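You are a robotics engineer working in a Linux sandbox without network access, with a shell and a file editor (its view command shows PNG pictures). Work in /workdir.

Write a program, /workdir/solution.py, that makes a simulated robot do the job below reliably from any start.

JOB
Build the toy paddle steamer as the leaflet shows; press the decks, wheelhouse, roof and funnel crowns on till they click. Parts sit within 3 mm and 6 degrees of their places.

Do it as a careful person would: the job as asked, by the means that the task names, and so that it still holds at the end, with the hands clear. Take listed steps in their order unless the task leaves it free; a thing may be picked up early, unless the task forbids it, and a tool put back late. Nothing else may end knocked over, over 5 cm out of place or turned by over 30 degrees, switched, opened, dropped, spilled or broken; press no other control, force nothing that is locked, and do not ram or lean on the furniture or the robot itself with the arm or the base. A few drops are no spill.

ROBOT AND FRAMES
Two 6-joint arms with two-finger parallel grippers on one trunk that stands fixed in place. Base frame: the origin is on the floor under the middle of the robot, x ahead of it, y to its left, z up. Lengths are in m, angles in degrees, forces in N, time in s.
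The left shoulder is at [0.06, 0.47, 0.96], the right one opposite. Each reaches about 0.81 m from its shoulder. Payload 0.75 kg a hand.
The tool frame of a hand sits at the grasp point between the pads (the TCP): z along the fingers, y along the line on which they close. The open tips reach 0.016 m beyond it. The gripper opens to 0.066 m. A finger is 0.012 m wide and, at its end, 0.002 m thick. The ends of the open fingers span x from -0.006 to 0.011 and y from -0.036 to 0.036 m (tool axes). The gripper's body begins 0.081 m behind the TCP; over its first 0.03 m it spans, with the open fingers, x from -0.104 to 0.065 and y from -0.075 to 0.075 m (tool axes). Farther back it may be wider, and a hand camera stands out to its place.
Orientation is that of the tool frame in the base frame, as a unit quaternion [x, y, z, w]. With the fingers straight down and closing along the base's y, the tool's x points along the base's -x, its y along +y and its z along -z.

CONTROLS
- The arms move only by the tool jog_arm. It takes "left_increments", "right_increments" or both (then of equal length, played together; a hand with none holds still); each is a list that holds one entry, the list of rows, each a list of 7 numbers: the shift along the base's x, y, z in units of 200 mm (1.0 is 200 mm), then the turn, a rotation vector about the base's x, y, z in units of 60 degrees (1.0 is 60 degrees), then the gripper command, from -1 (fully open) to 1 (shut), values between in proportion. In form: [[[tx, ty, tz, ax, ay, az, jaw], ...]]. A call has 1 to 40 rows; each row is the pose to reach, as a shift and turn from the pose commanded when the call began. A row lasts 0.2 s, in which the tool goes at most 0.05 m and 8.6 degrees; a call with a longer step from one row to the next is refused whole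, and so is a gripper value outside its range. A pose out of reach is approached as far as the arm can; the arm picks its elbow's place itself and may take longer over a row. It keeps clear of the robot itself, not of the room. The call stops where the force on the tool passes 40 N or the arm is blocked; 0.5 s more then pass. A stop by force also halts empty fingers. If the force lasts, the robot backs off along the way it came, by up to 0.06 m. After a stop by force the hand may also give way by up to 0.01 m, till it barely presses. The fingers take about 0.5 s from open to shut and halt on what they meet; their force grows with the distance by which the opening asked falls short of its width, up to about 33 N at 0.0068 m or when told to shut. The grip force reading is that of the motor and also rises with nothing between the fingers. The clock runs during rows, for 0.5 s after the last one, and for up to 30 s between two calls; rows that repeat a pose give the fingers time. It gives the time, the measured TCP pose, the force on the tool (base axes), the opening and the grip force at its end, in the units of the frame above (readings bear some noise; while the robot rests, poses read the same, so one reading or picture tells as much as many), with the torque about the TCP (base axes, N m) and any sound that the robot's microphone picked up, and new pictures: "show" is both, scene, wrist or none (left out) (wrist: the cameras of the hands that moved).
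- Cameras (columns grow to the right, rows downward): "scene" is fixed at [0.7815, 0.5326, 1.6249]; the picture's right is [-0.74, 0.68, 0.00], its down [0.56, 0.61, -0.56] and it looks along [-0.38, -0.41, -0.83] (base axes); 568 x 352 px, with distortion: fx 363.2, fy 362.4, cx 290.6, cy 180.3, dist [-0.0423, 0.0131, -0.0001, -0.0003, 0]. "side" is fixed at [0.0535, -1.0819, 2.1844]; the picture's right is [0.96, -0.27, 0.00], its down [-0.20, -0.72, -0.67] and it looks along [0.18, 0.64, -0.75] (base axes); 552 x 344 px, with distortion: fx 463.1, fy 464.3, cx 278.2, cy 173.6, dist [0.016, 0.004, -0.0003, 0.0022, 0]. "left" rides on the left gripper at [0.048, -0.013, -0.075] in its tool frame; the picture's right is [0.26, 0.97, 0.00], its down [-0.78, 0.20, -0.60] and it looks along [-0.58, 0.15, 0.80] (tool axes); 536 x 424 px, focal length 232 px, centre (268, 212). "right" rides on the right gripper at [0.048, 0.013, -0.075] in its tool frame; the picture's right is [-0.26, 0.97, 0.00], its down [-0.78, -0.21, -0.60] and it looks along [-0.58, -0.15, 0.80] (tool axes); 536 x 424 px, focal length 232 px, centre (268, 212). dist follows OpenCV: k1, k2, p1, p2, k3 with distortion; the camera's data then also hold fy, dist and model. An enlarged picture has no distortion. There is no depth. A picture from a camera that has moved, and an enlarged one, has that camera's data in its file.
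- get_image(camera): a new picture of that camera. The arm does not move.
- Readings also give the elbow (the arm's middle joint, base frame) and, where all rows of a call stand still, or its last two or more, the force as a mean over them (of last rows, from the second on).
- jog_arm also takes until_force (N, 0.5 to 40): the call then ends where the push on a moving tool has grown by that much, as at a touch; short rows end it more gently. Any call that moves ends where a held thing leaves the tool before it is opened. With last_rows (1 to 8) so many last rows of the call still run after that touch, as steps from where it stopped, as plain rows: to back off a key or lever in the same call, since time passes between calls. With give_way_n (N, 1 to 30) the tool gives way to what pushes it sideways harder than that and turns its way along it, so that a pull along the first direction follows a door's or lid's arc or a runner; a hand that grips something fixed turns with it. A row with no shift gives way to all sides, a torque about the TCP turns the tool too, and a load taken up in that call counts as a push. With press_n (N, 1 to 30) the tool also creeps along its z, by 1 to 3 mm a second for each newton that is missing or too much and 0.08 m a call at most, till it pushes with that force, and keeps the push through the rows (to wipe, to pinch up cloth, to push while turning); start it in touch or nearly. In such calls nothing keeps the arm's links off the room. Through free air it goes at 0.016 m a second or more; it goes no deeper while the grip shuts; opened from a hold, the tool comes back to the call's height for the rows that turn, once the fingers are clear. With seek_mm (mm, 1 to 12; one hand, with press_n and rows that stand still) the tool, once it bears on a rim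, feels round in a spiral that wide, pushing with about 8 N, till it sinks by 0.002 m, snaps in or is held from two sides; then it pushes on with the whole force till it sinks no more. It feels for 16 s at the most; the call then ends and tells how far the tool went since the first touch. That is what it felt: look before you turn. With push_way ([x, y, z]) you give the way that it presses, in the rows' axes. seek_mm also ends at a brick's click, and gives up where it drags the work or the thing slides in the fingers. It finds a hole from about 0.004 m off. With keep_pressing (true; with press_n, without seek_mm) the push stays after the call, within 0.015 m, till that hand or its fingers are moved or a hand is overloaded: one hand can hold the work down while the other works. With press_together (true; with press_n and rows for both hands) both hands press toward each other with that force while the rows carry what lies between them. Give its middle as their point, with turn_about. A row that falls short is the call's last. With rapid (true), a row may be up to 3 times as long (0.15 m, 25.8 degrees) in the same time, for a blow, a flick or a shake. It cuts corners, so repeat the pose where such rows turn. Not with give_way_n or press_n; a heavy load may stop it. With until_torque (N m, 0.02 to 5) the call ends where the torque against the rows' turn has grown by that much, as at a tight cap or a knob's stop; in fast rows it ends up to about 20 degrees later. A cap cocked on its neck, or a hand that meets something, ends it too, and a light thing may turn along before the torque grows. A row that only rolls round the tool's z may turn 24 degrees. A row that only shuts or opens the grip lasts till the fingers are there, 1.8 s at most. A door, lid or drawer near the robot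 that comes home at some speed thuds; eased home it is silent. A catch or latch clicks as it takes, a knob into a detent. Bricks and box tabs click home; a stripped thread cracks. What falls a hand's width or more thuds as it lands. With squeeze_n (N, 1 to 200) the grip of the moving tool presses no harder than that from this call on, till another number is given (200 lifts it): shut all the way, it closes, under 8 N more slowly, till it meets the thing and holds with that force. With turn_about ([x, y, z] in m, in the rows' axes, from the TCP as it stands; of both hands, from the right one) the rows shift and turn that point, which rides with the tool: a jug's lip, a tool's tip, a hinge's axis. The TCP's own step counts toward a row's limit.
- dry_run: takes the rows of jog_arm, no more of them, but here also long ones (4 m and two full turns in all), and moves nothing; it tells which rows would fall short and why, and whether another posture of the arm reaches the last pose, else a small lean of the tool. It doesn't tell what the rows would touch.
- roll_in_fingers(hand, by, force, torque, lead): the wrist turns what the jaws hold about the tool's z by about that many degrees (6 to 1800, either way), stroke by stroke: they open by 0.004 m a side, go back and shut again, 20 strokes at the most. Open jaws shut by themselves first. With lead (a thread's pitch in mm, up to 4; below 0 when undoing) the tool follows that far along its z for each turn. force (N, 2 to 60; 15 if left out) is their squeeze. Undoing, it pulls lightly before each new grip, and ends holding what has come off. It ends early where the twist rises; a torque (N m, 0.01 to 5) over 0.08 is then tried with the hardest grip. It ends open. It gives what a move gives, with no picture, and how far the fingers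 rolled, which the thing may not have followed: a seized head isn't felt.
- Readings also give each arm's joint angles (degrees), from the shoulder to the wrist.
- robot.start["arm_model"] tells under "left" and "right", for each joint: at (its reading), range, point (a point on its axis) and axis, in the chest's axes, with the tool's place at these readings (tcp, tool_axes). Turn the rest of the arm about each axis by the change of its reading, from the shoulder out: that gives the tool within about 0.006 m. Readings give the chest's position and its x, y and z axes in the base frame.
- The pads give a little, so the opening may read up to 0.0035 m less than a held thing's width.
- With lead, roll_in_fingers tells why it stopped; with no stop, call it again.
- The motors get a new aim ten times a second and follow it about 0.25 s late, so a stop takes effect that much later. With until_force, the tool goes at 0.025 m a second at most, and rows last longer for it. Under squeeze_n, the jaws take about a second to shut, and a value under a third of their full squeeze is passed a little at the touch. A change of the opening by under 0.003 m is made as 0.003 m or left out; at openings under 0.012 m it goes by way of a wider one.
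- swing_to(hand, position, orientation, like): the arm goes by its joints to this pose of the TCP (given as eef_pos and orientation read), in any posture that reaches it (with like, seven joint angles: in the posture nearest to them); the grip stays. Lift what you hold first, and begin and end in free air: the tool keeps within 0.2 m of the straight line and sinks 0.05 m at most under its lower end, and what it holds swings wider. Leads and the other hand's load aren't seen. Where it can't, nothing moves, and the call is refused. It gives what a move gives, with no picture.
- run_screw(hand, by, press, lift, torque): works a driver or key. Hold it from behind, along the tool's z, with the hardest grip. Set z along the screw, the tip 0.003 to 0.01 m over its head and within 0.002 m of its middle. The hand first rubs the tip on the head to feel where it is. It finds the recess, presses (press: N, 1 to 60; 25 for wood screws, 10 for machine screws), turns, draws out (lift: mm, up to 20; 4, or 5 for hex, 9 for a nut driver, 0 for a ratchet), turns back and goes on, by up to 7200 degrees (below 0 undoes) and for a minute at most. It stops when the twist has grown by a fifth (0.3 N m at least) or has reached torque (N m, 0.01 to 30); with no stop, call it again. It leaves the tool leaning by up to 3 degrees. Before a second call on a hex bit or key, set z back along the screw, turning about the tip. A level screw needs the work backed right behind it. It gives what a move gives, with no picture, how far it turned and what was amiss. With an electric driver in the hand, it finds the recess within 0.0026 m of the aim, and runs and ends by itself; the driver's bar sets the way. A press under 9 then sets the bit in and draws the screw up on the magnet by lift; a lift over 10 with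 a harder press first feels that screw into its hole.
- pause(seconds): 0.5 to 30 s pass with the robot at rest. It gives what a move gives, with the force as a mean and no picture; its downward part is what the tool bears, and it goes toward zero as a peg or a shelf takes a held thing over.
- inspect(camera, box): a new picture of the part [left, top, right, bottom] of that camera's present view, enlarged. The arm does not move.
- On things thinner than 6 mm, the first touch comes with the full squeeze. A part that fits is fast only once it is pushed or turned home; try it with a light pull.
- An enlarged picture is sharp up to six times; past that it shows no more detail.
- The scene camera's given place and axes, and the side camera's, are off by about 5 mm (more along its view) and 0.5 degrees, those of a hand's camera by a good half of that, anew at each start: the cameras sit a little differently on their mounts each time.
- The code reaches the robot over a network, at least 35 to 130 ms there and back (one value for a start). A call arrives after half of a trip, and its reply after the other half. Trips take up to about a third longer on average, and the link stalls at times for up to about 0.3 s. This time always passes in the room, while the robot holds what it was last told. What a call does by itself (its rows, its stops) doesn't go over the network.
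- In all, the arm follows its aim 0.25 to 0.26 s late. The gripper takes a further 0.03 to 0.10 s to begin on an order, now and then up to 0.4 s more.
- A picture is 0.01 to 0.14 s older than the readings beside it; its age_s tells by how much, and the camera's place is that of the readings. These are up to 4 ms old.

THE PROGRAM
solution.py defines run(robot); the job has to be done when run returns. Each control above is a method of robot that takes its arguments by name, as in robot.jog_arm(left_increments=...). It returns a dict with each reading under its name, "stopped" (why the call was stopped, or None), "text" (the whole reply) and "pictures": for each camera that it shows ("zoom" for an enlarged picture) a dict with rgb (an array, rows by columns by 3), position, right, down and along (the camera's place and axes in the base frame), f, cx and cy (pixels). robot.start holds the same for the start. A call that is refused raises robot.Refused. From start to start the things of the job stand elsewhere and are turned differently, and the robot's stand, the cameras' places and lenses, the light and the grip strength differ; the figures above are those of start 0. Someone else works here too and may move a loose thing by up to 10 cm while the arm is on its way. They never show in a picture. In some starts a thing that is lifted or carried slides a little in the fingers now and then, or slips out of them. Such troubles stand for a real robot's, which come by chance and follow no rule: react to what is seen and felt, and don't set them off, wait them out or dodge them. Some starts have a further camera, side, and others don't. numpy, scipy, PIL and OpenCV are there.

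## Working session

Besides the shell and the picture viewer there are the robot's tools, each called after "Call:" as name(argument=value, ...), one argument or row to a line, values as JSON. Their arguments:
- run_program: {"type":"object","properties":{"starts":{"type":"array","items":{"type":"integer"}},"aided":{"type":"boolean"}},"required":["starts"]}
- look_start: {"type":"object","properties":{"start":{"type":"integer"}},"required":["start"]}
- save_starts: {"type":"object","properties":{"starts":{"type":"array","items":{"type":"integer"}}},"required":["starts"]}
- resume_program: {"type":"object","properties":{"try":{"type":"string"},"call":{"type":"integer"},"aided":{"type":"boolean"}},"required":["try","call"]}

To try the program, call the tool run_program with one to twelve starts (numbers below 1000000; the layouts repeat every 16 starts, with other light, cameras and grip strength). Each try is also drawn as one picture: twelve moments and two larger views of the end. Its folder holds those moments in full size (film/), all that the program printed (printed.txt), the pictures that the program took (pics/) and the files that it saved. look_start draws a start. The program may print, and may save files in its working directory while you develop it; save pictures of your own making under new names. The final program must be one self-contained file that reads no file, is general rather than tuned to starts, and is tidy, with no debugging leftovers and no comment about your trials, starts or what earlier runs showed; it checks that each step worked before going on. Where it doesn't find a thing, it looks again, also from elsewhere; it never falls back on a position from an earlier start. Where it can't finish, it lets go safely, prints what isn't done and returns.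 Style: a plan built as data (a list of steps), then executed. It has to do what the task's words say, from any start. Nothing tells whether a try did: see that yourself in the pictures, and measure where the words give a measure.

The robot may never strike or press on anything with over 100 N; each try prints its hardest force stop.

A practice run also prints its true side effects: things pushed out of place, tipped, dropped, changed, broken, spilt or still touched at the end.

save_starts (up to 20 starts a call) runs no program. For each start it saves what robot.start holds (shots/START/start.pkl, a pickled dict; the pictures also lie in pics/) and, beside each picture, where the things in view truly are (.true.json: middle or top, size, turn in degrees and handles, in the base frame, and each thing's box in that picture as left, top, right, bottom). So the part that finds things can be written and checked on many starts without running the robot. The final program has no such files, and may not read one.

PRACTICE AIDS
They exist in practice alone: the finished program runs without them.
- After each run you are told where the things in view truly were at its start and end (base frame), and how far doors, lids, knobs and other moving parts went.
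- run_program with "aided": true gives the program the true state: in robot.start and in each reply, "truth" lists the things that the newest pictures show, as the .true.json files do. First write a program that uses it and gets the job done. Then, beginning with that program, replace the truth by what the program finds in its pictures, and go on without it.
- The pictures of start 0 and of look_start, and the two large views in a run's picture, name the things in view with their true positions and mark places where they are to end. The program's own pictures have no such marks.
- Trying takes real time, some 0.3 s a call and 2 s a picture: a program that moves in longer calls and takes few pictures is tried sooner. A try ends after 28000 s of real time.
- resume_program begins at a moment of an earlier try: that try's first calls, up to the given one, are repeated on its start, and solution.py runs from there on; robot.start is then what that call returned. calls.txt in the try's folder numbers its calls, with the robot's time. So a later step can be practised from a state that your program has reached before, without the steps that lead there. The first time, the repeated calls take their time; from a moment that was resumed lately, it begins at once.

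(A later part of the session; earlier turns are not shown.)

```bash
cd /workdir && cat src/j_work.py
```

```text
from i_look import *


# ---------------------------------------------------------------- picking and placing

SHOVE = spread(5, 5, 0, 0, 0, 4)                    # how a thing may have been pushed on the table
TUMBLE = spread(4, 4, 4, 8, 8, 8)                   # and how, if it doesn't stand flat on it
SEATED = spread(0.2, 0.2, 0.2, 0.2, 0.2, 0.3)       # how a fitted part may sit in its seat
PRESSES = (8, 15, 22, 28, 33, 38)                   # the forces that are tried in turn (N)
NUDGES = ((0, 0), (0, 0), (1, 0), (-1, 0), (0, 1), (0, -1))     # where to aim in turn if a part jams (mm)
# How far past the walls the leading corner aims (mm) and how the part is pitched and rolled (degrees), by stage.
TUCKING = ((-3, -3, 6, 7), (-3, 1.5, 6, 7), (-3, 2.5, 6, 2), (-3, 4.5, 6, 2),
           (1.5, 1, 6, 0), (3.5, 1, 0.7, 0), (6, 1, 0.7, 0))
RACK_SEATS = [Step('rack', MAST, 'rack', at(z=4), 14),
              *(Step('rack', PILLAR, 'rack', at(45 * k, -44, 10.7), 7.3) for k in range(4))]


def slip(thing, arm, along, pitch):
    """The covariance of a held part's sliding down (mm) and turning (degrees) between the pads."""
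    down = np.r_[arm.tool.pose[2, :3] * along * MM, 0, 0, 0]
    about = lever(thing.local[:3, 3] - PINCH)
    return about @ (spread(along / 3, along / 8, along / 3, pitch / 3, pitch, pitch / 3) + np.outer(down, down)) @ about.T


@dataclass
class Sight:
    view: View
    shows_part: bool        # where it was thought to be
    allows_base: bool       # false if the view shows that its carrier is gone


class Handler(Lookout):
    """A bench whose arms take parts and set them down."""

    def base_of(self, carrier):
        """The thing on the table that a carrier is or belongs to; None for the table."""
        return None if carrier is self.table else carrier if carrier.parent is self.table else self.fitted['hull']

    def look(self, arm, thing, carrier, points):
        """Measure a part and what bears it or is to bear it, in a view of these points (None: the whole view)."""
        view, base = self.photograph(arm, points), self.base_of(carrier)
        base_quality = self.measure(view, base, SHOVE) if base else None
        if base and carrier is not base:
            self.measure(view, carrier)
        flat = not base and abs(thing.pose[2, 2]) > math.cos(3 * DEG)
        slack = slip(thing, arm, 4, 8) if thing is arm.load else SHOVE if flat else TUMBLE
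        quality = self.measure(view, thing, slack) or 0
        self.looked(view)  # DEV
        return Sight(view, quality > GOOD_FIT, base_quality is None or base_quality > GOOD_FIT)

    def look_at(self, arm, thing, widely=False):
        return self.look(arm, thing, thing.parent, np.vstack(thing.corners + SWAY[:, None] * widely))

    def approach(self, arm, aim, height, tolerance):
        """Lower the tool to `aim(height)`, correcting its sideways miss on the last bit of the way (mm)."""
        for extra in (2, 0.7, 0, 0, 0):
            arm.slide(aim(height + extra))
            miss = (carry(arm.tool.pose, PINCH) - carry(aim(height), PINCH)) / MM
            self.note('  approach', round(height), extra, miss.round(1), 'TOUCH' * arm.touching)  # DEV
            if arm.touching or length(miss[:2]) < tolerance and abs(miss[2]) < 2 * tolerance:
                break
        if length(miss) > 4.5:
            raise Mishap('the hand cannot get to its place')

    def reach_for(self, errand):
        """Bring the fingers down to a part, watching it on the way."""
        arm, thing = errand.arm, errand.thing
        top = max(thing.corners[:, 2].max() - carry(errand.source(0), PINCH)[2], 0) / MM
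        arm.gap = max(errand.gaps[0], 20 * MM)
        self.travel(arm, errand.source(top + 30))
        arm.gap = errand.gaps[0]
        for heights in ((), (top + 7,), (top + 1, 0)):
            for height in heights:
                self.approach(arm, errand.source, height, 1.5 if height else 0.8)
            sight = self.look_at(arm, thing, widely=not heights)
            if not heights and mistaken(self, sight.view, thing):
                raise Mishap(f'the {thing.kind.name} lies another way round')
            if not sight.shows_part:
                raise Mishap(f'the {thing.kind.name} is not where it was', thing)

    def tow(self, tow):
        arm, thing = tow.arm, tow.thing
        self.reach_for(tow)
        thing.put(self.table, inverse(self.table.pose) @ tow.result, spread(6, 6, 0.1, 0.05, 0.05, 6))
        arm.slide(shifted(arm.tool.pose, tow.pull), 0.03)
        arm.slide(at(z=30) @ shifted(arm.tool.pose, -5 * MM * unit(tow.pull)))
        if not self.look_at(arm, thing, widely=True).shows_part:
            raise Mishap(f'the {thing.kind.name} did not follow the fingers', thing)

    def pick(self, leg):
        arm, thing = leg.arm, leg.thing
        self.reach_for(leg)
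        arm.grip(0)
        self.note('grip', arm.opening / MM, leg.width / MM)  # DEV
        if abs(arm.opening - leg.width + MM) > 2.8 * MM:
            arm.grip(min(max(leg.gaps[0], arm.opening + 6 * MM), WIDEST))
            raise Mishap(f'the fingers did not close on the {thing.kind.name}', thing)
        thing.attach(arm.tool)
        squaring = twist_between(at(), frame(-PINCH) @ inverse(leg.grasp) @ inverse(thing.base) @ frame(PINCH))
        thing.base = nudged(frame(PINCH), squaring * (0, 1, 0, 1, 0, 1)) @ frame(-PINCH) @ thing.base
        skid = np.r_[np.cross(Y, arm.tool.pose[2, :3]) * leg.width / 2 * length(squaring[3::2]), 0, 0, 0]
        thing.loosen(slip(thing, arm, 0.7, 2) + spread(0.6, 0.6, 0.3, 1, 0, 1) + np.outer(skid, skid))
        arm.load = thing

    def check_load(self, arm, carrier, points=()):
        """Measure the held part, in a view that takes in these points too (None: the whole view)."""
        thing = arm.load
        thing.loosen(slip(thing, arm, 0.3, 0.5))
        sight = self.look(arm, thing, carrier, None if points is None else np.vstack([thing.corners, *points]))
        if not sight.shows_part and not self.look(arm, thing, carrier, thing.corners).shows_part:
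            raise Mishap(f'the {thing.kind.name} has shifted in the fingers')
        return sight

    def bring(self, leg):
        """Lift the held part and take it to above its seat; where it hides that, look from beside it first."""
        def sighted(aside):
            self.travel(arm, shifted(leg.target(leg.step.depth + 25), aside * MM * abeam))
            return not base or self.check_load(arm, leg.carrier, None).allows_base

        arm, base = leg.arm, self.base_of(leg.carrier)
        abeam = leg.carrier.pose[:3, 1] * np.sign(carry(inverse(leg.carrier.pose), SHOULDERS[arm.side])[1])
        arm.slide(at(z=25) @ arm.tool.pose, 0.06)
        self.check_load(arm, self.table)
        self.note('inhand', (twist_between(leg.grasp, inverse(leg.thing.local)) / np.repeat([MM, DEG], 3)).round(1))  # DEV
        if base and leg.thing.kind in (MAIN_DECK, UPPER_DECK) or not sighted(0):
            if not sighted(65):
                raise Mishap(f'the {base.kind.name} is not where it was', base)
            sighted(0)

    def align(self, leg):
        """Lower the held part to just above the mouth of its seat, watching both."""
        for height, tolerance in ((11, 2), (5, 1.2)):
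            self.approach(leg.arm, leg.target, leg.step.depth + height, tolerance)
            self.check_load(leg.arm, leg.carrier, carry(leg.carrier.pose @ leg.step.seat, leg.thing.shape.corners))
        self.approach(leg.arm, leg.target, leg.step.depth + 1.5, 0.6 if leg.step.depth else 2)
        self.note('mouth', leg.miss.round(1))  # DEV

    def tuck(self, leg):
        """Dip one corner of the held part into its seat, draw it up against the walls and level the part."""
        def offsets(corner):
            x, y, _ = np.sign(corner)
            return [at(x * ahead, y * aside) @ frame(corner, turn(Y * x * pitch * DEG) @ turn(-X * y * roll * DEG)) @ frame(-corner)
                    for ahead, aside, pitch, roll in TUCKING]

        corners = carry(leg.step.seat, leg.thing.shape.solids[0].body.outlines[0])
        choice = np.array([offsets(corner) for corner in corners if abs(corner[1]) > corners[:, 1].max() - MM])
        tools = replace(leg, offset=choice).target(leg.step.depth)
        costs = strain(leg.arm, tools) + self.relief(leg.thing).crowding(tools, leg.width)
        stages = leg.offset @ choice[costs.clip(max=99).sum(1).argmin()]
        self.note('tuck', costs.sum(1).round(1))  # DEV
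        self.align(replace(leg, offset=stages[0]))
        for leg.offset in stages:
            leg.arm.slide(leg.target(leg.step.depth / 2), 0.04, free=False)
            self.state(leg.arm, 'tucked', twist_between(leg.target(leg.step.depth / 2), leg.arm.tool.pose) / np.repeat([MM, DEG], 3))  # DEV
        leg.offset = at(*leg.miss[:2])
        leg.carrier.loosen(SHOVE)

    def insert(self, leg):
        """Lower the held part into its seat and press on it; tells whether it went in."""
        def press(force):
            arm.press(force)
            self.state(arm, 'push %d' % force, leg.miss)  # DEV

        arm, step, start = leg.arm, leg.step, max(leg.miss[2], leg.step.drop)
        arm.sounds.clear()
        for height in np.linspace(start, step.drop, 2 + int((start - step.drop) / 4.6))[1:]:
            arm.slide(leg.target(height), 0.03, free=False)
            if step.drop and step.depth:
                self.check_load(arm, leg.carrier)
            self.state(arm, 'down %.1f' % height, leg.miss)  # DEV
            for force in (8, 13) if step.depth else ():
                if leg.miss[2] > height + 2.5 and force < step.force:
                    press(force)
            if step.depth and leg.miss[2] > max(height + 2.5, step.depth - 2.2):
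                return False
        if step.drop or not step.depth:
            return True
        for force in (force for force in PRESSES if force < step.force):
            press(force)
            if arm.sounds or force > 8 and (leg.miss[2] > 3.3 if step.click else leg.miss[2] < force / 12):
                break
        press(3)
        return arm.clicked or leg.miss[2] < 2.6 and not (step.click and force == PRESSES[-1])

    def tamp(self, leg):
        """Press a part till it clicks, with the fingertips on its rim."""
        def aim(height):
            return at(z=top + height) @ thing.pose @ leg.grasp

        arm, thing = leg.arm, leg.thing
        top = (thing.corners[:, 2].max() - carry(thing.pose @ leg.grasp, finger_points(0))[:, 2].min()) / MM
        arm.grip(leg.width - 5.2 * MM)
        for _ in range(3):
            self.approach(arm, aim, 8, 1.5)
            self.look_at(arm, thing)
            self.approach(arm, aim, 1.5, 0.6)
            arm.sounds.clear()
            arm.slide(aim(-1), free=False)
            for force in (*PRESSES, 3):
                if force == 3 or not arm.sounds and arm.tool.pose[2, 3] > aim(-3)[2, 3]:
                    arm.press(force)
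                    self.state(arm, 'tamp %d' % force, (arm.tool.pose - aim(0))[:3, 3] / MM)  # DEV
            arm.slide(aim(16), 0.06)
            if arm.clicked:
                return
        raise Mishap(f'the {thing.kind.name} does not click')

    def place(self, leg):
        arm, thing, step, carrier = leg.arm, leg.thing, leg.step, leg.carrier
        for attempt, nudge in enumerate(NUDGES):
            leg.offset = at(*nudge)
            if attempt or not leg.engaged:
                self.bring(leg)
                (self.tuck if step.tucked else self.align)(leg)
            if self.insert(leg):
                break
        else:
            raise Mishap(f'the {thing.kind.name} does not go in', self.base_of(carrier))
        if step.depth:
            self.base_of(carrier).loosen(SHOVE / 9)
            self.belief.absorb(carrier, thing, step.seat @ inverse(leg.twin), np.diag([1, 1, 0, 0, 0, 0]) / (0.7 * MM) ** 2)
        thing.put(carrier, step.seat @ inverse(leg.twin), spread(0.7, 0.7, 1.5, 1.5, 1.5, 3) if step.depth else spread(2, 2, 0.1, 0.05, 0.05, 3))
        arm.load = None
        arm.grip(leg.gaps[1])
        arm.slide(at(z=25) @ arm.tool.pose, 0.06)
        if step.click and not arm.clicked:
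            self.tamp(leg)
        self.check_seat(leg)

    def check_seat(self, leg):
        """Make sure by sight that a part sits where it was to go."""
        thing, step = leg.thing, leg.step
        sight = self.look_at(leg.arm, thing)
        turned = turn_vector((inverse(step.seat) @ thing.local @ leg.twin)[:3, :3]) / DEG
        self.note('PLACED', step.name, thing.kind.name, leg.miss.round(1), turned.round(1))  # DEV
        if not sight.shows_part and not step.click:
            raise Mishap(f'the {thing.kind.name} is not where it was put', thing)
        if step.depth:
            askew = length(turned[:2]) > 5 or thing.kind.symmetry == 1 and abs(turned[2]) > 3.5
            if (length(leg.miss[:2]) > 2.5 or leg.miss[2] > 2.5 or askew) and not step.click:
                raise Mishap(f'the {thing.kind.name} is not in its seat')
            thing.put(leg.carrier, step.seat, SEATED)


# ---------------------------------------------------------------- building

class Defeat(Exception):
    """The job cannot be finished."""


class Builder(Handler):
    def __init__(self, robot):
        super().__init__(robot)
        self.site = None
        self.way_back = None
        self.whim = 0

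    def stops(self, choice, final):
        return [(step, self.fitted[step.onto].pose @ step.seat, cost, final) for step, cost in choice.items()]

    def layovers(self, thing, ups):
        """Where a part could be put for a while, and what each place costs."""
        others = [other for other in self.things if other is not thing]
        berth = carry(self.site, HULL.shape.corners * (1.15, 1.5, 1))
        choice = resting_places(self, thing, ups, [other.corners for other in others] + [berth] * (thing.kind is not HULL))
        for step in RACK_SEATS if 'rack' in self.fitted else ():
            place = (self.fitted['rack'].pose @ step.seat)[:2, 3]
            if step.kind is thing.kind and all(length(other.corners[:, :2] - place).min() > 15 * MM for other in self.loose):
                choice[step] = 2
        return choice

    def next_leg(self, thing, step):
        """The next pick and place on a part's way to its seat, if there is one."""
        relief, goal = self.relief(thing), self.stops({step: 0}, True)
        leg = first_leg(self, relief, thing, goal)
        for ups, dearest in (((thing.kind.up,), 4 * HANDLING), (thing.kind.rests, np.inf)):
            if not leg or leg.cost > dearest:
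                leg = first_leg(self, relief, thing, goal + self.stops(self.layovers(thing, ups), False))
        return leg

    def leg_aside(self, thing, other):
        """A pick and place that takes a part out of another's way, if there is one."""
        berth = (self.site @ BERTHS[next(step.name for step in PLAN if step.kind is thing.kind)])[:3, 3]
        for ups in ((thing.kind.up,), thing.kind.rests):
            choice = self.layovers(thing, ups)
            for step, pose, _, _ in self.stops(choice, True):
                choice[step] += min(4 * HANDLING, *(stretch(arm, berth) + stretch(arm, pose[:3, 3]) for arm in self.arms))
                choice[step] += 20 * hindrance(carry(pose, thing.shape.corners), other) * (other.kind is not HULL)
            if choice and (leg := first_leg(self, self.relief(thing), thing, self.stops(choice, True))):
                return leg
        return None

    def in_the_way(self, thing):
        """A loose part that lies on this one or where the boat is built."""
        for other in self.loose:
            covering = other.kind is FLAG and other.middle[2] > self.floor + 7.5 * MM
            covering = covering and (self.ground.under([other.corners]) & self.ground.under([thing.corners])).any()
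            if other is not thing and (covering or berth_gap(self.site, other) < (0 if thing.kind is HULL else -10 * MM)):
                yield other

    def reversal(self, leg):
        """The leg that puts a part back where it is now."""
        thing, rack = leg.thing, self.fitted.get('rack')
        racked = rack and thing.kind is not HULL and self.ground.under([rack.corners])[self.ground.cells(thing.middle)]
        onto, depth = ('rack', 14) if racked else ('table', 0)
        step = Step(onto, thing.kind, onto, inverse(self.fitted[onto].pose) @ thing.pose, depth, drop=1)
        return replace(leg, step=step, carrier=self.fitted[onto], twin=at(), gaps=leg.gaps[::-1])

    def next_errand(self, step):
        """What to do next toward a step: clear the way, carry the part, pull it within reach or make room for that."""
        parts = [thing for thing in self.of_kind(step.kind) if thing not in self.fitted.values()]
        if not parts or HULL in self.missing:
            raise Mishap(f'no {(HULL if parts else step.kind).name} is to be seen')
        part = parts[0]
        errand = (cheapest(self.leg_aside(other, part) for other in self.in_the_way(part))
                  or cheapest(self.next_leg(thing, step) for thing in parts)
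                  or cheapest(tows(self, part))
                  or cheapest(self.leg_aside(other, part) for other in blocker(self, part)))
        if not errand:
            raise Mishap(f'the {step.kind.name} cannot be reached', part)
        return errand

    def advance(self, step):
        """Run one errand toward a step; tells whether that completed it."""
        if 'hull' in self.fitted:
            self.site = self.fitted['hull'].pose
        leg = self.next_errand(step)
        self.noted_leg(leg)  # DEV
        if isinstance(leg, Tow):
            self.tow(leg)
            return False
        self.way_back = self.reversal(leg)
        self.pick(leg)
        self.place(leg)
        if leg.step is step:
            self.fitted[step.name] = leg.thing
            if step.kind is not HULL:
                self.fitted['hull'].take_aboard(leg.thing)
        return leg.step is step

    def perform(self, step):
        """Work at a step until it is done, choosing grasps the more freely the more went wrong."""
        self.whim, trouble = 0, f'the {step.name} could not be brought to its seat'
        for _ in range(16):
            try:
                if self.advance(step):
                    return
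            except Mishap as mishap:
                self.note('MISHAP', mishap.args[0])  # DEV
                self.whim, trouble = self.whim + 0.5, mishap.args[0]
                self.recover(*mishap.args[1:])
        raise Defeat(trouble)

    def recover(self, lost=None):
        """After a mishap, put down what is held and find again what went astray."""
        self.astray = [lost] if lost else []
        for arm in self.arms:
            if arm.load and arm.opening > self.way_back.width / 2:
                with contextlib.suppress(Mishap):
                    self.place(self.way_back)
            if arm.load:
                self.astray.append(arm.load)
                self.let_go(arm)
        near = self.astray[0].middle if self.astray else self.site[:3, 3]
        self.astray += [rider for thing in self.astray for rider in thing.riders]
        self.things = [thing for thing in self.things if thing not in self.astray]
        with contextlib.suppress(Mishap):
            self.hunt(near)
        self.astray = []

    def let_go(self, arm):
        """Lower whatever is still in the fingers to where it came from, and open them."""
        leg = self.way_back
        with contextlib.suppress(Mishap):
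            if arm.opening > MM:
                origin = at(z=3) @ self.fitted[leg.step.onto].pose @ leg.step.seat @ leg.reach
                self.travel(arm, origin)
                arm.slide(origin, 0.03, free=False)
        arm.load.attach(self.table)
        arm.load = None
        arm.grip(leg.gaps[1])

    def site_hull(self):
        if HULL in self.missing:
            raise Defeat('no hull is to be seen')
        hull = self.of_kind(HULL)[0]
        self.site = building_site(self, hull)
        if np.allclose(self.site, hull.pose):
            self.fitted['hull'] = hull
        else:
            self.perform(Step('hull', HULL, 'table', inverse(self.table.pose) @ self.site, 0))

    def retire(self):
        """Put down what is still held and take both hands clear."""
        for arm in self.arms:
            with contextlib.suppress(Mishap):
                if arm.load:
                    self.let_go(arm)
                self.park(arm)


def run(robot, Builder=Builder):
    builder = Builder(robot)
    try:
        builder.take_stock()
        builder.site_hull()
        for step in PLAN:
            if step.name in builder.fitted: continue  # DEV
            builder.perform(step)
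    except (Defeat, Mishap) as reason:
        print(f'Stopped: {reason.args[0]}. Not done:', ', '.join(step.name for step in PLAN if step.name not in builder.fitted))
    finally:
        builder.retire()
```

```bash
cd /workdir && cat src/i_look.py src/c_parts.py
```

```text
from h_plan import *


# ---------------------------------------------------------------- getting about and taking stock

# Places to look from with the left hand (x, y, lean); the right hand has their mirror images.
NEAR_STATIONS = [(0.30, 0.04, 0), (0.27, 0.20, 0), (0.27, 0.36, 0), (0.36, 0.50, 0), (0.38, 0.28, 0)]
FAR_STATIONS = [(0.44, 0.06, 15), (0.52, 0.20, 10), (0.50, 0.36, 0)]
LOOKING_HEIGHT = 0.96
PARKING = (0.3, 0.4, 1.0)
WRIST = -Z * LINKS[5, 0]
SWAY = 12 * MM * np.array([X, -X, Y, -Y])
CRUISING = 62 * MM                              # how high an empty hand passes over the table at least
PROGRESS = np.linspace(-0.2, 1.2, 85)           # along a route, which dwells at both of its ends
LEDGES = tuple(range(0, 112, 4))                # heights at which a fallen part may lie (mm)


def stance(arm, x, y, z, lean=0):
    """A pose with the fingers about downward, mirrored for the right arm."""
    side = np.sign(SHOULDERS[arm.side][1])
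    return frame((x, side * y, z), turn(-Z * side * 15 * DEG) @ turn(Y * (180 - lean) * DEG))


class Lookout(Bench):
    """A bench whose arms move clear of things and look for them."""

    def __init__(self, robot):
        super().__init__(robot)
        self.fitted = {'table': self.table}
        self.parked = set()
        self.astray = []
        self.random = np.random.default_rng(0)

    def of_kind(self, kind):
        return [thing for thing in self.things if thing.kind is kind]

    @property
    def loose(self):
        return [thing for thing in self.things if thing.kind not in (HULL, RACK) and thing not in self.fitted.values()]

    @property
    def missing(self):
        return [kind for kind in dict.fromkeys(KIT) if len(self.of_kind(kind)) < KIT.count(kind)]

    def relief(self, *without):
        things = [thing for thing in self.things + self.astray if thing not in without]
        return Relief([(thing.shape, thing.pose) for thing in things], self.ground, self.floor)

    def detour(self, arm, poses):
        """The poses of a direct route, raised over the things and drawn back from the stands on the way."""
        hand = [HAND_BODY, finger_points(round(max(arm.gap, arm.opening) / MM))]
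        hand = np.concatenate(hand + [carry(arm.load.local, skin_points(arm.load.shape))] if arm.load else hand)
        relief, midway = self.relief(arm.load), 1 - 5 * abs(PROGRESS - PROGRESS.clip(0, 1))
        least = 0 if arm.load else CRUISING * np.minimum(length(poses[:, :3, 3] - poses[-1, :3, 3]) / 0.03, 1)
        for retreat in (0, 20, 45, 80, 130):
            path = shifted(poses, np.outer(midway, -retreat * MM * self.ground.stands[:3, 0]))
            points = carry_all(path, hand)
            room = [relief.headroom(points + sway) - 12 * MM for sway in SWAY] + [points[..., 2].min(1) - self.floor - least]
            need = path[:, 2, 3] - np.min(room, 0)
            need = np.minimum(np.maximum.accumulate(need), np.maximum.accumulate(need[::-1])[::-1])
            path[:, 2, 3] = np.maximum(path[:, 2, 3], ndimage.maximum_filter1d(need, 9))
            if self.ground.stand_gap(carry_all(path[midway > 0.99], hand), self.floor).min() > 25 * MM:
                break
        return path

    def route(self, arm, goal):
        """Joint angles that lead up, across and down to the goal, or to the nearest safe place above it."""
        start, end, shares = arm.pose_at(arm.angles), arm.angles_for(goal), PROGRESS.clip(0, 1)[:, None]
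        if np.isnan(end).any():
            raise Mishap('a place is out of reach')
        rotations = np.array([arm.pose_at(angles)[:3, :3] for angles in arm.angles + shares * (end - arm.angles)])
        poses = frame((1 - shares) * carry(start, WRIST) + shares * carry(goal, WRIST) - rotations @ WRIST, rotations)
        poses = self.detour(arm, poses) if self.ground else poses
        wrists = carry_all(poses, WRIST[None])[:, 0] - arm.shoulder.pose[:3, 3]
        poses = shifted(poses, -unit(wrists) * (length(wrists)[:, None] - 0.598).clip(0))
        return arm.angles_for(np.r_[shifted(start, np.linspace(0 * Z, poses[0, :3, 3] - start[:3, 3], 8)), poses])

    def park(self, arm):
        if arm not in self.parked:
            arm.follow(self.route(arm, stance(arm, *PARKING)))
            self.parked.add(arm)

    def travel(self, arm, goal):
        self.park(self.arms[arm is self.arms[0]])
        self.parked.discard(arm)
        arm.follow(self.route(arm, goal))

    def panorama(self, arm, pose):
        """A wide view from this pose, or from farther off the stands, sharpened where it shows things far away."""
        while self.ground and self.ground.stand_gap(carry(pose, HAND_BODY), self.floor).min() < 45 * MM:
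            pose = at(x=-10) @ pose
        self.travel(arm, pose)
        whole = self.robot.get_image(camera=arm.side)['pictures'][arm.side]
        tiles = [(box, self.robot.inspect(camera=arm.side, box=box)['pictures']['zoom'])
                 for box in ([20, 0, 288, 212], [248, 0, 516, 212])]
        view = View(sharpened(whole, tiles), self.wood.setdefault(arm, wood_colour(whole)), arm)
        self.measure_fingers(view)
        return view

    def adopt_base(self, clues, poses, known, covariance, least):
        """Adopt the hull or the rack at one of these poses; if it was `known` before, it stays the same thing."""
        poses = np.reshape(poses + ([known.pose] if known else []), (-1, 4, 4))
        found = adopt(self, clues, poses, covariance, least)
        if found and known:
            known.put(self.table, self.things.pop().local, spread(1.5, 1.5, 0.1, 0.05, 0.05, 1))
            self.things += [known] + known.riders
        return known or found

    def find_rack(self, views):
        """The rack is as wooden as the table, so it is found from the mast and the ring on it."""
        clues, poses = [Clues(view, RACK, self.things) for view in views], []
        for mast, ring in zip(self.of_kind(MAST), self.of_kind(RING)):
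            x, y = ring.local[:2, 3] - mast.local[:2, 3]
            poses.append(self.table.pose @ at(*mast.local[:2, 3] / MM, yaw=math.atan2(y, x) / DEG))
        if rack := self.adopt_base(clues, poses, self.fitted.get('rack'), spread(3, 3, 0.1, 0.05, 0.05, 2), 0):
            self.fitted['rack'] = rack

    def find_boat(self, views):
        """Find the hull with all that is fitted to it so far."""
        known = self.fitted.get('hull')
        kind = Kind('boat', known.whole, 'red') if known else HULL
        clues = [Clues(view, kind, self.things) for view in views]
        found = [pair for clue in clues for pair in search([clue], self.ground, self.floor, (HULL.up,), (0,))[:1]]
        poses = [double for _, pose in sorted(found, key=lambda pair: -pair[0])[:4] for double in HULL.doubles(pose)]
        self.adopt_base(clues, poses, known, spread(15, 15, 0.1, 0.05, 0.05, 5), GOOD_FIT)

    def find_parts(self, kind, views, ups, lifts, tilt, least):
        """Look in the views for the missing parts of a kind, resting within `tilt` degrees of these ways up."""
        clues = [Clues(view, kind, self.things) for view in views]
        found = [(merit, double) for merit, pose in search(clues, self.ground, self.floor, ups, lifts, tilt) if merit > 0.15
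                 for double in kind.doubles(pose) if ups is kind.rests or double[2, :3] @ pose[2, :3] > 0.9]
        doubt = spread(4, 4, 0.1 + tilt / 4, tilt, tilt, max(tilt, 5))
        while found and kind in self.missing:
            poses = np.array([pose for _, pose in found])
            middles = carry_all(poses, kind.shape.middle[None])[:, 0]
            rivals = length(middles - middles[0]) < (2 if lifts is LEDGES else 0.6) * kind.shape.radius
            adopt(self, clues, poses[rivals], doubt, max(least, 1 - found[0][0]))
            found = list(itertools.compress(found, ~rivals))

    def review(self, views, least):
        """Forget the loose things that are not where they were, and find what is missing.

        A part is taken to lie flat if that fits with the quality `least`.
        """
        for thing in self.loose:
            near = [view for view in views if length(view.camera[:3, 3] - thing.middle) < 0.4]
            qualities = [quality for view in near if (quality := self.measure(view, thing)) is not None]
            if len(qualities) > 1 and max(qualities) < GOOD_FIT:
                self.note('GONE', thing.kind.name, qualities)  # DEV
                self.things.remove(thing)
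        for kind in self.missing:
            if kind is HULL:
                self.find_boat(views)
            elif kind is RACK:
                self.find_rack(views)
            else:
                tilt = 12 if kind is WHEEL else 3 if any(kind.lifts) else 0.05
                self.find_parts(kind, views, (kind.up,), kind.lifts, tilt, least)
        for lifts, tilt, quality in (((0,), 1, least), (LEDGES, 12, GOOD_FIT)):
            for kind in self.missing:
                if kind not in (HULL, RACK):
                    self.find_parts(kind, views, kind.rests, lifts, tilt, quality)

    def take_stock(self):
        """Look over the whole table with both hands and find the kit."""
        views = []
        for arms, stations in ((self.arms[::-1], NEAR_STATIONS), (self.arms, FAR_STATIONS)):
            views += [self.panorama(arm, stance(arm, x, y, LOOKING_HEIGHT, lean)) for arm in arms for x, y, lean in stations]
            self.ground = Ground(views, self.things, self.floor)
        self.find_boat(views)
        self.ground = Ground(views, self.things, self.floor)
        self.review(views, GOOD_FIT)
        self.ground = Ground(views, self.things, self.floor)
        self.note('stock', [kind.name for kind in self.missing], self.floor)  # DEV
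        if self.missing:
            self.hunt(np.array([0.45, 0.3, 0]))

    def hunt(self, near):
        """Look from new places, first from close around a point, until nothing is missing."""
        views, (dx, dy) = [], self.random.uniform(-0.025, 0.025, 2)
        for arm in sorted(self.arms, key=lambda arm: stretch(arm, near)):
            arm.gap, y = WIDEST, near[1] * np.sign(SHOULDERS[arm.side][1])
            close = np.array([[stance(arm, near[0] + ahead + dx / 2, y + aside + dy, self.floor + 0.13, lean) for lean in (0, 15, 30)]
                              for ahead, aside in ((0, 0.07), (-0.05, 0), (0, -0.07))])
            close = [poses[strains.argmin()] for poses, strains in zip(close, strain(arm, close)) if strains.min() < 9]
            far = [stance(arm, x + dx, y + dy, LOOKING_HEIGHT - 0.02, lean) for x, y, lean in NEAR_STATIONS + FAR_STATIONS]
            far = [pose for pose in far if not np.isnan(arm.angles_for(pose)).any()]
            far.sort(key=lambda pose: length((pose[:3, 3] + 0.05 * X - near)[:2]))
            for group in (close + far[:2], far[2:]):
                views += [self.panorama(arm, pose) for pose in group]
                self.review(views, 0.7)
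                self.note('hunt', [kind.name for kind in self.missing])  # DEV
                if not self.missing:
                    return
from b_solids import *


# ---------------------------------------------------------------- the kit (millimetres)

def pocket(size_x, size_y, x):
    mouth = Loft([[(x + i * (size_x / 2 + cut), j * (size_y / 2 + cut), z)
                   for i, j in ((1, 1), (-1, 1), (-1, -1), (1, -1))] for cut, z in ((0, 10.5), (1.5, 12.01))])
    return Solid('red', block(size_x + 6, size_y + 6, 4, 12, x), [block(size_x, size_y, 4, 10.51, x), mouth])


def outrigger(near, far):
    cuts = ([(-127.5, 33), (-120.5, 33), (-117.5, 36.01), (-130.5, 36.01)],
            [(-127.5, 24.5), (-120.5, 24.5), (-120.5, 33.01), (-127.5, 33.01)])
    return Solid('red', block(46, far - near, 16, 36, -117, (near + far) / 2),
                 [plate(cut, near - 0.01, far + 0.01) for cut in cuts])


def hull_shape():
    rim = np.array(mirrored([(-94, 34.6), (-92.8, 35.8), (69.4, 35.9), (77.4, 35.1), (87.3, 32.5), (97.2, 29.7),
                             (107.1, 26), (115.1, 21.3), (123, 15), (133.9, 5.4), (135.9, 1.6)]))
    inward = unit(np.roll(rim, -1, 0) - rim)[:, ::-1] * (1, -1)
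    before = np.roll(inward, 1, 0)
    inward = (inward + before) / (1 + np.sum(inward * before, 1))[:, None]
    body = Loft([[(x, y, z) for x, y in rim + cut * inward] for cut, z in ((1, 0), (0, 1), (0, 35.15), (0.85, 36))])
    recess = prism(mirrored([(-89.1, 29.4), (67.8, 29.4), (80.1, 17.2)]), 28, 36.01)
    return Shape(Solid('red', body, [recess, block(154.8, 52, 4, 28.01, -8.3), peg(4.6, 22, 36.01, 93)]),
                 Solid('red', peg(4.5, 36, 48, 119, bevel=1)), pocket(44.8, 22.8, -56), pocket(56.8, 18.8, 32),
                 outrigger(26.6, 34.6), outrigger(-34.6, -26.6))


def pillar_holes(x, top):
    return [body for i in (-59, 59) for y in (-19, 19) for body in
            bore(3.7, 1, top, x + i, y, 1.2) + [Lathe([(4.9, -0.01), (3.7, 1)], x + i, y)]]


def ring_shape():
    around = np.radians([-90, -50, -15, 15, 50, 90])
    return Shape(Solid('striped', Lathe(list(zip(9.3 + 3.8 * np.cos(around), 4 + 4 * np.sin(around)))),
                       [Lathe([(9.3, -0.01), (6.3, 1.3)]), peg(5.5, 1.29, 6.71), Lathe([(6.3, 6.7), (9.3, 8.01)])]))


def wheel_shape():
    blade = np.array(mirrored([(25, 1.3), (-25, 1.3)]))
    return Shape(Solid('steel', peg(2.9, -35, 35)),
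                 Solid('orange', peg(18.7, -24.7, -21.6)), Solid('orange', peg(18.7, 21.6, 24.7)),
                 *[Solid('orange', prism(blade @ turn(Z * k * 45 * DEG)[:2, :2], -24, 24)) for k in range(4)])


def rack_shape():
    holes = [body for k in range(4) for body in bore(3.7, 10, 18, 45 * k, -44, 1.2)] + [peg(4.7, 4, 18.01)]
    return Shape(Solid('beech', block(180, 84, 0, 18, 70, -22), holes),
                 Solid('beech', peg(2.5, 18, 31.6, 75)), Solid('beech', peg(3, 18, 29.6, 130)))


METALS = ('steel', 'grey')
SHAPES = dict(
    hull=hull_shape(), rack=rack_shape(), ring=ring_shape(), wheel=wheel_shape(),
    motor=Shape(Solid('grey', block(44, 22, 0, 20)),
                *[Solid('brass', peg(r, 20, 20.5, x), exact=False) for x, r in ((0, 9), (12.7, 4), (-12.7, 4))]),
    ballast=Shape(Solid('steel', block(56, 18, 0, 14))),
    main=Shape(Solid('cream', prism(mirrored([(-84, 29), (72, 29), (84, 17)]), 0, 8), pillar_holes(-5, 8)),
               Solid('white', block(69.4, 33.4, 8, 17.4, -5, bevel=1.5))),
    saloon=Shape(Solid('blue', block(76, 40, 0, 26), [block(70, 34, -0.01, 26.01)])),
    pillar=Shape(Solid('pale', peg(6.1, 7.3, 32.7)), Solid('pale', peg(3.5, 32.7, 40, bevel=1.1)),
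                 Solid('pale', Lathe([(2.4, 0), (3.5, 1.1), (3.5, 7.3)]))),
    upper=Shape(Solid('white', block(138, 56, 0, 7, bevel=0.7), pillar_holes(0, 7)),
                Solid('white', block(21.4, 31.4, 7, 13, 35, bevel=1.5)),
                Solid('white', peg(5, 7, 20, -37, bevel=1)), Solid('white', peg(5, 7, 20, -3, bevel=1))),
    funnel=Shape(Solid('yellow', peg(9.45, 0, 26.5), [peg(5.15, -0.01, 26.51)]),
                 Solid('red', peg(9.65, 26.5, 32), [peg(9.45, 26.49, 32.01)]),
                 Solid('yellow', peg(9.45, 26.5, 44), bore(5.15, 26.5, 44, sink=0.9))),
    house=Shape(Solid('teal', block(28, 38, 0, 24), [block(22, 32, -0.01, 24.01)])),
    crown=Shape(Solid('black', peg(13, 0, 12.7), bore(5.4, 7, 12.7, sink=2.4) + [peg(9.8, -0.01, 7)])),
    roof=Shape(Solid('red', block(34, 44, 6.1, 9.7, bevel=0.5)), Solid('red', block(21.4, 31.4, 0, 6.1)),
               Solid('yellow', peg(6.1, 9.7, 20, bevel=2))),
    mast=Shape(Solid('brown', peg(6, 14, 76)), Solid('brown', peg(3, 76, 94, bevel=0.9)),
               Solid('brown', peg(4.2, 0, 14))),
    flag=Shape(Solid('green', peg(6.4, 0, 18), bore(3.2, 0, 18)),
               Solid('green', plate([(-5.9, 1.3), (-31.8, 9), (-5.9, 16.7)], -1.2, 1.2))),
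)


def pinches(width, heading, heights, places=((0, 0, 0),), cost=0):
    """Ways to pinch a part at these heights, the best first, and at these (x, y, cost).

    The heading is that of the closing line: None for any, 'up' for along the part's upright.
    """
    return [((x, y, z), heading, width, cost + extra + 0.6 * rank)
            for rank, z in enumerate(heights) for x, y, extra in places]


class Kind:
    """A sort of part.

    `symmetry` turns about its upright look alike, and so does a `reversible` one upside down.
    It rests with its direction `up` upward, at first `lifts` above the table.
    """

    def __init__(self, name, shape, colour, pinches=(), symmetry=1, reversible=False, up=(0, 0, 1), lifts=(0,)):
        self.name, self.shape, self.colour = name, SHAPES.get(shape, shape), colour
        self.pinches, self.symmetry, self.up, self.lifts = pinches, symmetry, up, lifts
        self.palette = list(dict.fromkeys(['table', colour] + [solid.colour for solid in self.shape.solids]))
        self.palette += ['dusk'] * any(metal in self.palette for metal in METALS)
        overs = [at(), frame(2 * Z * self.shape.middle[2], turn(X * math.pi))][:1 + reversible]
        self.turns = np.array([over @ at(yaw=360 * k / symmetry) for over in overs for k in range(symmetry)])

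    def rests(self):
        """Every direction of the part that can point up while it lies on the table."""
        planes, ups = ConvexHull(self.shape.corners - self.shape.corners.mean(0)).equations, [self.up]
        for plane in planes[np.argsort(-planes[:, 3])]:
            balanced = (planes[:, :3] @ (-plane[3] * plane[:3]) + planes[:, 3]).max() < 1e-6
            lowest = planes[planes[:, :3] @ plane[:3] > 0.95, 3].max() < plane[3] + 0.01 * MM
            if balanced and lowest and (self.turns[:, :3, :3] @ -plane[:3] @ np.transpose(ups)).max() < 0.75:
                ups.append(tuple(-plane[:3]))
        return tuple(ups)

    def distinct(self, rotations, tolerance):
        """These rotations of the part, without those that look like an earlier one."""
        kept = np.zeros((0, 3, 3))
        for rotation in rotations:
            if not (np.einsum('aij,bij->ab', kept, rotation @ self.turns[:, :3, :3]) > 1 + 2 * math.cos(tolerance)).any():
                kept = np.concatenate([kept, rotation[None]])
        return kept

    def doubles(self, pose):
        """This pose and those others of about the same bulk that could be taken for it."""
        corners, middle = self.shape.corners, self.shape.middle
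        size, quarters = np.ptp(corners, axis=0), sorted(Rotation.create_group('O').as_matrix(), key=lambda r: -r.trace())
        quarters = [r for r in quarters if (abs(r) @ size / size).max() < 1.45 and (r[2, 2] > 0.9 or size.max() < 0.2)]
        poses = pose @ frame(middle, self.distinct(quarters, 20 * DEG)) @ frame(-middle)
        lowest = carry_all(poses, corners)[..., 2].min(1)
        return shifted(poses, np.outer(lowest[0] - lowest, Z))


ROUND = 24
HULL = Kind('hull', 'hull', 'red',
            pinches(10, 90, [19], [(x, y, abs(x - 10) / 40) for x in (-25, 10, 45) for y in (31, -31)]))
RACK = Kind('rack', 'rack', 'beech')
MOTOR = Kind('motor', 'motor', 'grey', pinches(22, 90, [10, 12.5, 15]) + pinches(44, 0, [10], cost=3), 2)
BALLAST = Kind('ballast', 'ballast', 'steel', pinches(18, 90, [7, 9, 11]) + pinches(56, 0, [7], cost=4), 2, True)
MAIN_DECK = Kind('main deck', 'main', 'cream',
                 pinches(33.4, 90, [11, 12.3, 13.6], [(-3, 0, 0), (-27, 0, 1), (17, 0, 1)]))
WHEEL = Kind('paddle wheel', 'wheel', 'orange',
             pinches(49.4, 'up', [0], [(9.2, 3.8, 0), (12, 5, 0.7)]) + pinches(5.8, None, [30], cost=8),
             8, True, up=(0.924, 0.383, 0))
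SALOON = Kind('saloon', 'saloon', 'blue', pinches(40, 90, [13, 17], [(0, 0, 0), (20, 0, 1), (-20, 0, 1)])
              + pinches(3, 0, [17, 21], [(36.5, 0, 5), (-36.5, 0, 5)]), 2, True)
PILLAR = Kind('pillar', 'pillar', 'pale', pinches(12.2, 90, [23, 27, 19]), ROUND, True)
UPPER_DECK = Kind('upper deck', 'upper', 'white',
                  pinches(10, None, [11, 13], [(-3, 0, 0), (-37, 0, 3)]) + pinches(31.4, 90, [10.5], [(35, 0, 3)]))
FUNNEL = Kind('funnel', 'funnel', 'yellow', pinches(19, 90, [30, 22, 36]), ROUND)
WHEELHOUSE = Kind('wheelhouse', 'house', 'teal', pinches(38, 90, [12, 17]) + pinches(28, 0, [12, 17]), 2, True)
CROWN = Kind('crown', 'crown', 'black', pinches(26, 90, [5.5, 7.5]), ROUND)
ROOF = Kind('roof', 'roof', 'red', pinches(12.2, None, [13, 15]) + pinches(44, 90, [6.5], cost=1), 2)
MAST = Kind('mast', 'mast', 'brown', pinches(11.6, 90, [58, 45]), ROUND, lifts=(4,))
RING = Kind('life ring', 'ring', 'striped', pinches(26, 90, [2.5, 4, 5]), ROUND, True, lifts=(25,))
FLAG = Kind('flag', 'flag', 'green',
            pinches(2.4, 90, [8], [(-17, 0, 0), (-21, 0, 0.6)]) + pinches(12.8, None, [8, 11], cost=4)
            + pinches(12.8, 25, [9], [(1.35, -2.9, 8)]) + pinches(12.8, -25, [9], [(1.35, 2.9, 8)])
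            + pinches(18, 'up', [9]), 1, True, lifts=(0, 8, 17.5))

# What lies on the table, in the order in which it is easiest to find.
KIT = [HULL, MAIN_DECK, WHEEL, UPPER_DECK, ROOF, FUNNEL, FUNNEL, MAST, RING, RACK, SALOON, WHEELHOUSE,
       BALLAST, MOTOR, PILLAR, PILLAR, PILLAR, PILLAR, CROWN, CROWN, FLAG]


# ---------------------------------------------------------------- the leaflet

@dataclass(eq=False)
class Step:
    """Fit a part of some kind to an earlier one."""
    name: str
    kind: Kind
    onto: str
    seat: np.ndarray        # the part's pose on that one
    depth: float            # how far it goes in (mm)
    click: bool = False     # whether it has to be pressed home
    drop: float = 0         # how far above its seat it is let go (mm)
    force: float = 30       # the most that it is pressed with while it is held (N)
    tucked: bool = False    # whether its seat has no lead-in, so that a corner has to go first


PLAN = [
    Step('motor', MOTOR, 'hull', at(-56, 0, 4), 8),
    Step('ballast', BALLAST, 'hull', at(32, 0, 4), 8, drop=3),
    Step('main deck', MAIN_DECK, 'hull', at(-4.6, 0, 28), 8, click=True, force=40, tucked=True),
    Step('paddle wheel', WHEEL, 'hull', at(-124, 0, 27.5) @ frame(rotation=turn(X * 90 * DEG)) @ at(yaw=67.5), 11,
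         drop=3, force=5),
    Step('saloon', SALOON, 'main deck', at(-5, 0, 8), 9.4),
    Step('aft port pillar', PILLAR, 'main deck', at(-64, 19, 0.7), 7.3),
    Step('aft starboard pillar', PILLAR, 'main deck', at(-64, -19, 0.7), 7.3),
    Step('forward port pillar', PILLAR, 'main deck', at(54, 19, 0.7), 7.3),
    Step('forward starboard pillar', PILLAR, 'main deck', at(54, -19, 0.7), 7.3),
    Step('upper deck', UPPER_DECK, 'main deck', at(-5, 0, 34), 6.7, click=True, force=40),
    Step('aft funnel', FUNNEL, 'upper deck', at(-37, 0, 7), 13),
    Step('forward funnel', FUNNEL, 'upper deck', at(-3, 0, 7), 13),
    Step('wheelhouse', WHEELHOUSE, 'upper deck', at(35, 0, 7), 6, click=True),
    Step('aft crown', CROWN, 'aft funnel', at(0, 0, 37), 7, click=True),
    Step('forward crown', CROWN, 'forward funnel', at(0, 0, 37), 7, click=True),
    Step('roof', ROOF, 'wheelhouse', at(0, 0, 18), 6, click=True, force=40),
    Step('mast', MAST, 'hull', at(93, 0, 22), 14),
    Step('life ring', RING, 'hull', at(119, 0, 36), 12, drop=2),
    Step('flag', FLAG, 'mast', at(0, 0, 76), 18, drop=0.5, force=5),
]

# Where each part belongs in the hull's frame.
BERTHS = functools.reduce(lambda berths, step: berths | {step.name: berths[step.onto] @ step.seat}, PLAN, {'hull': at()})
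```

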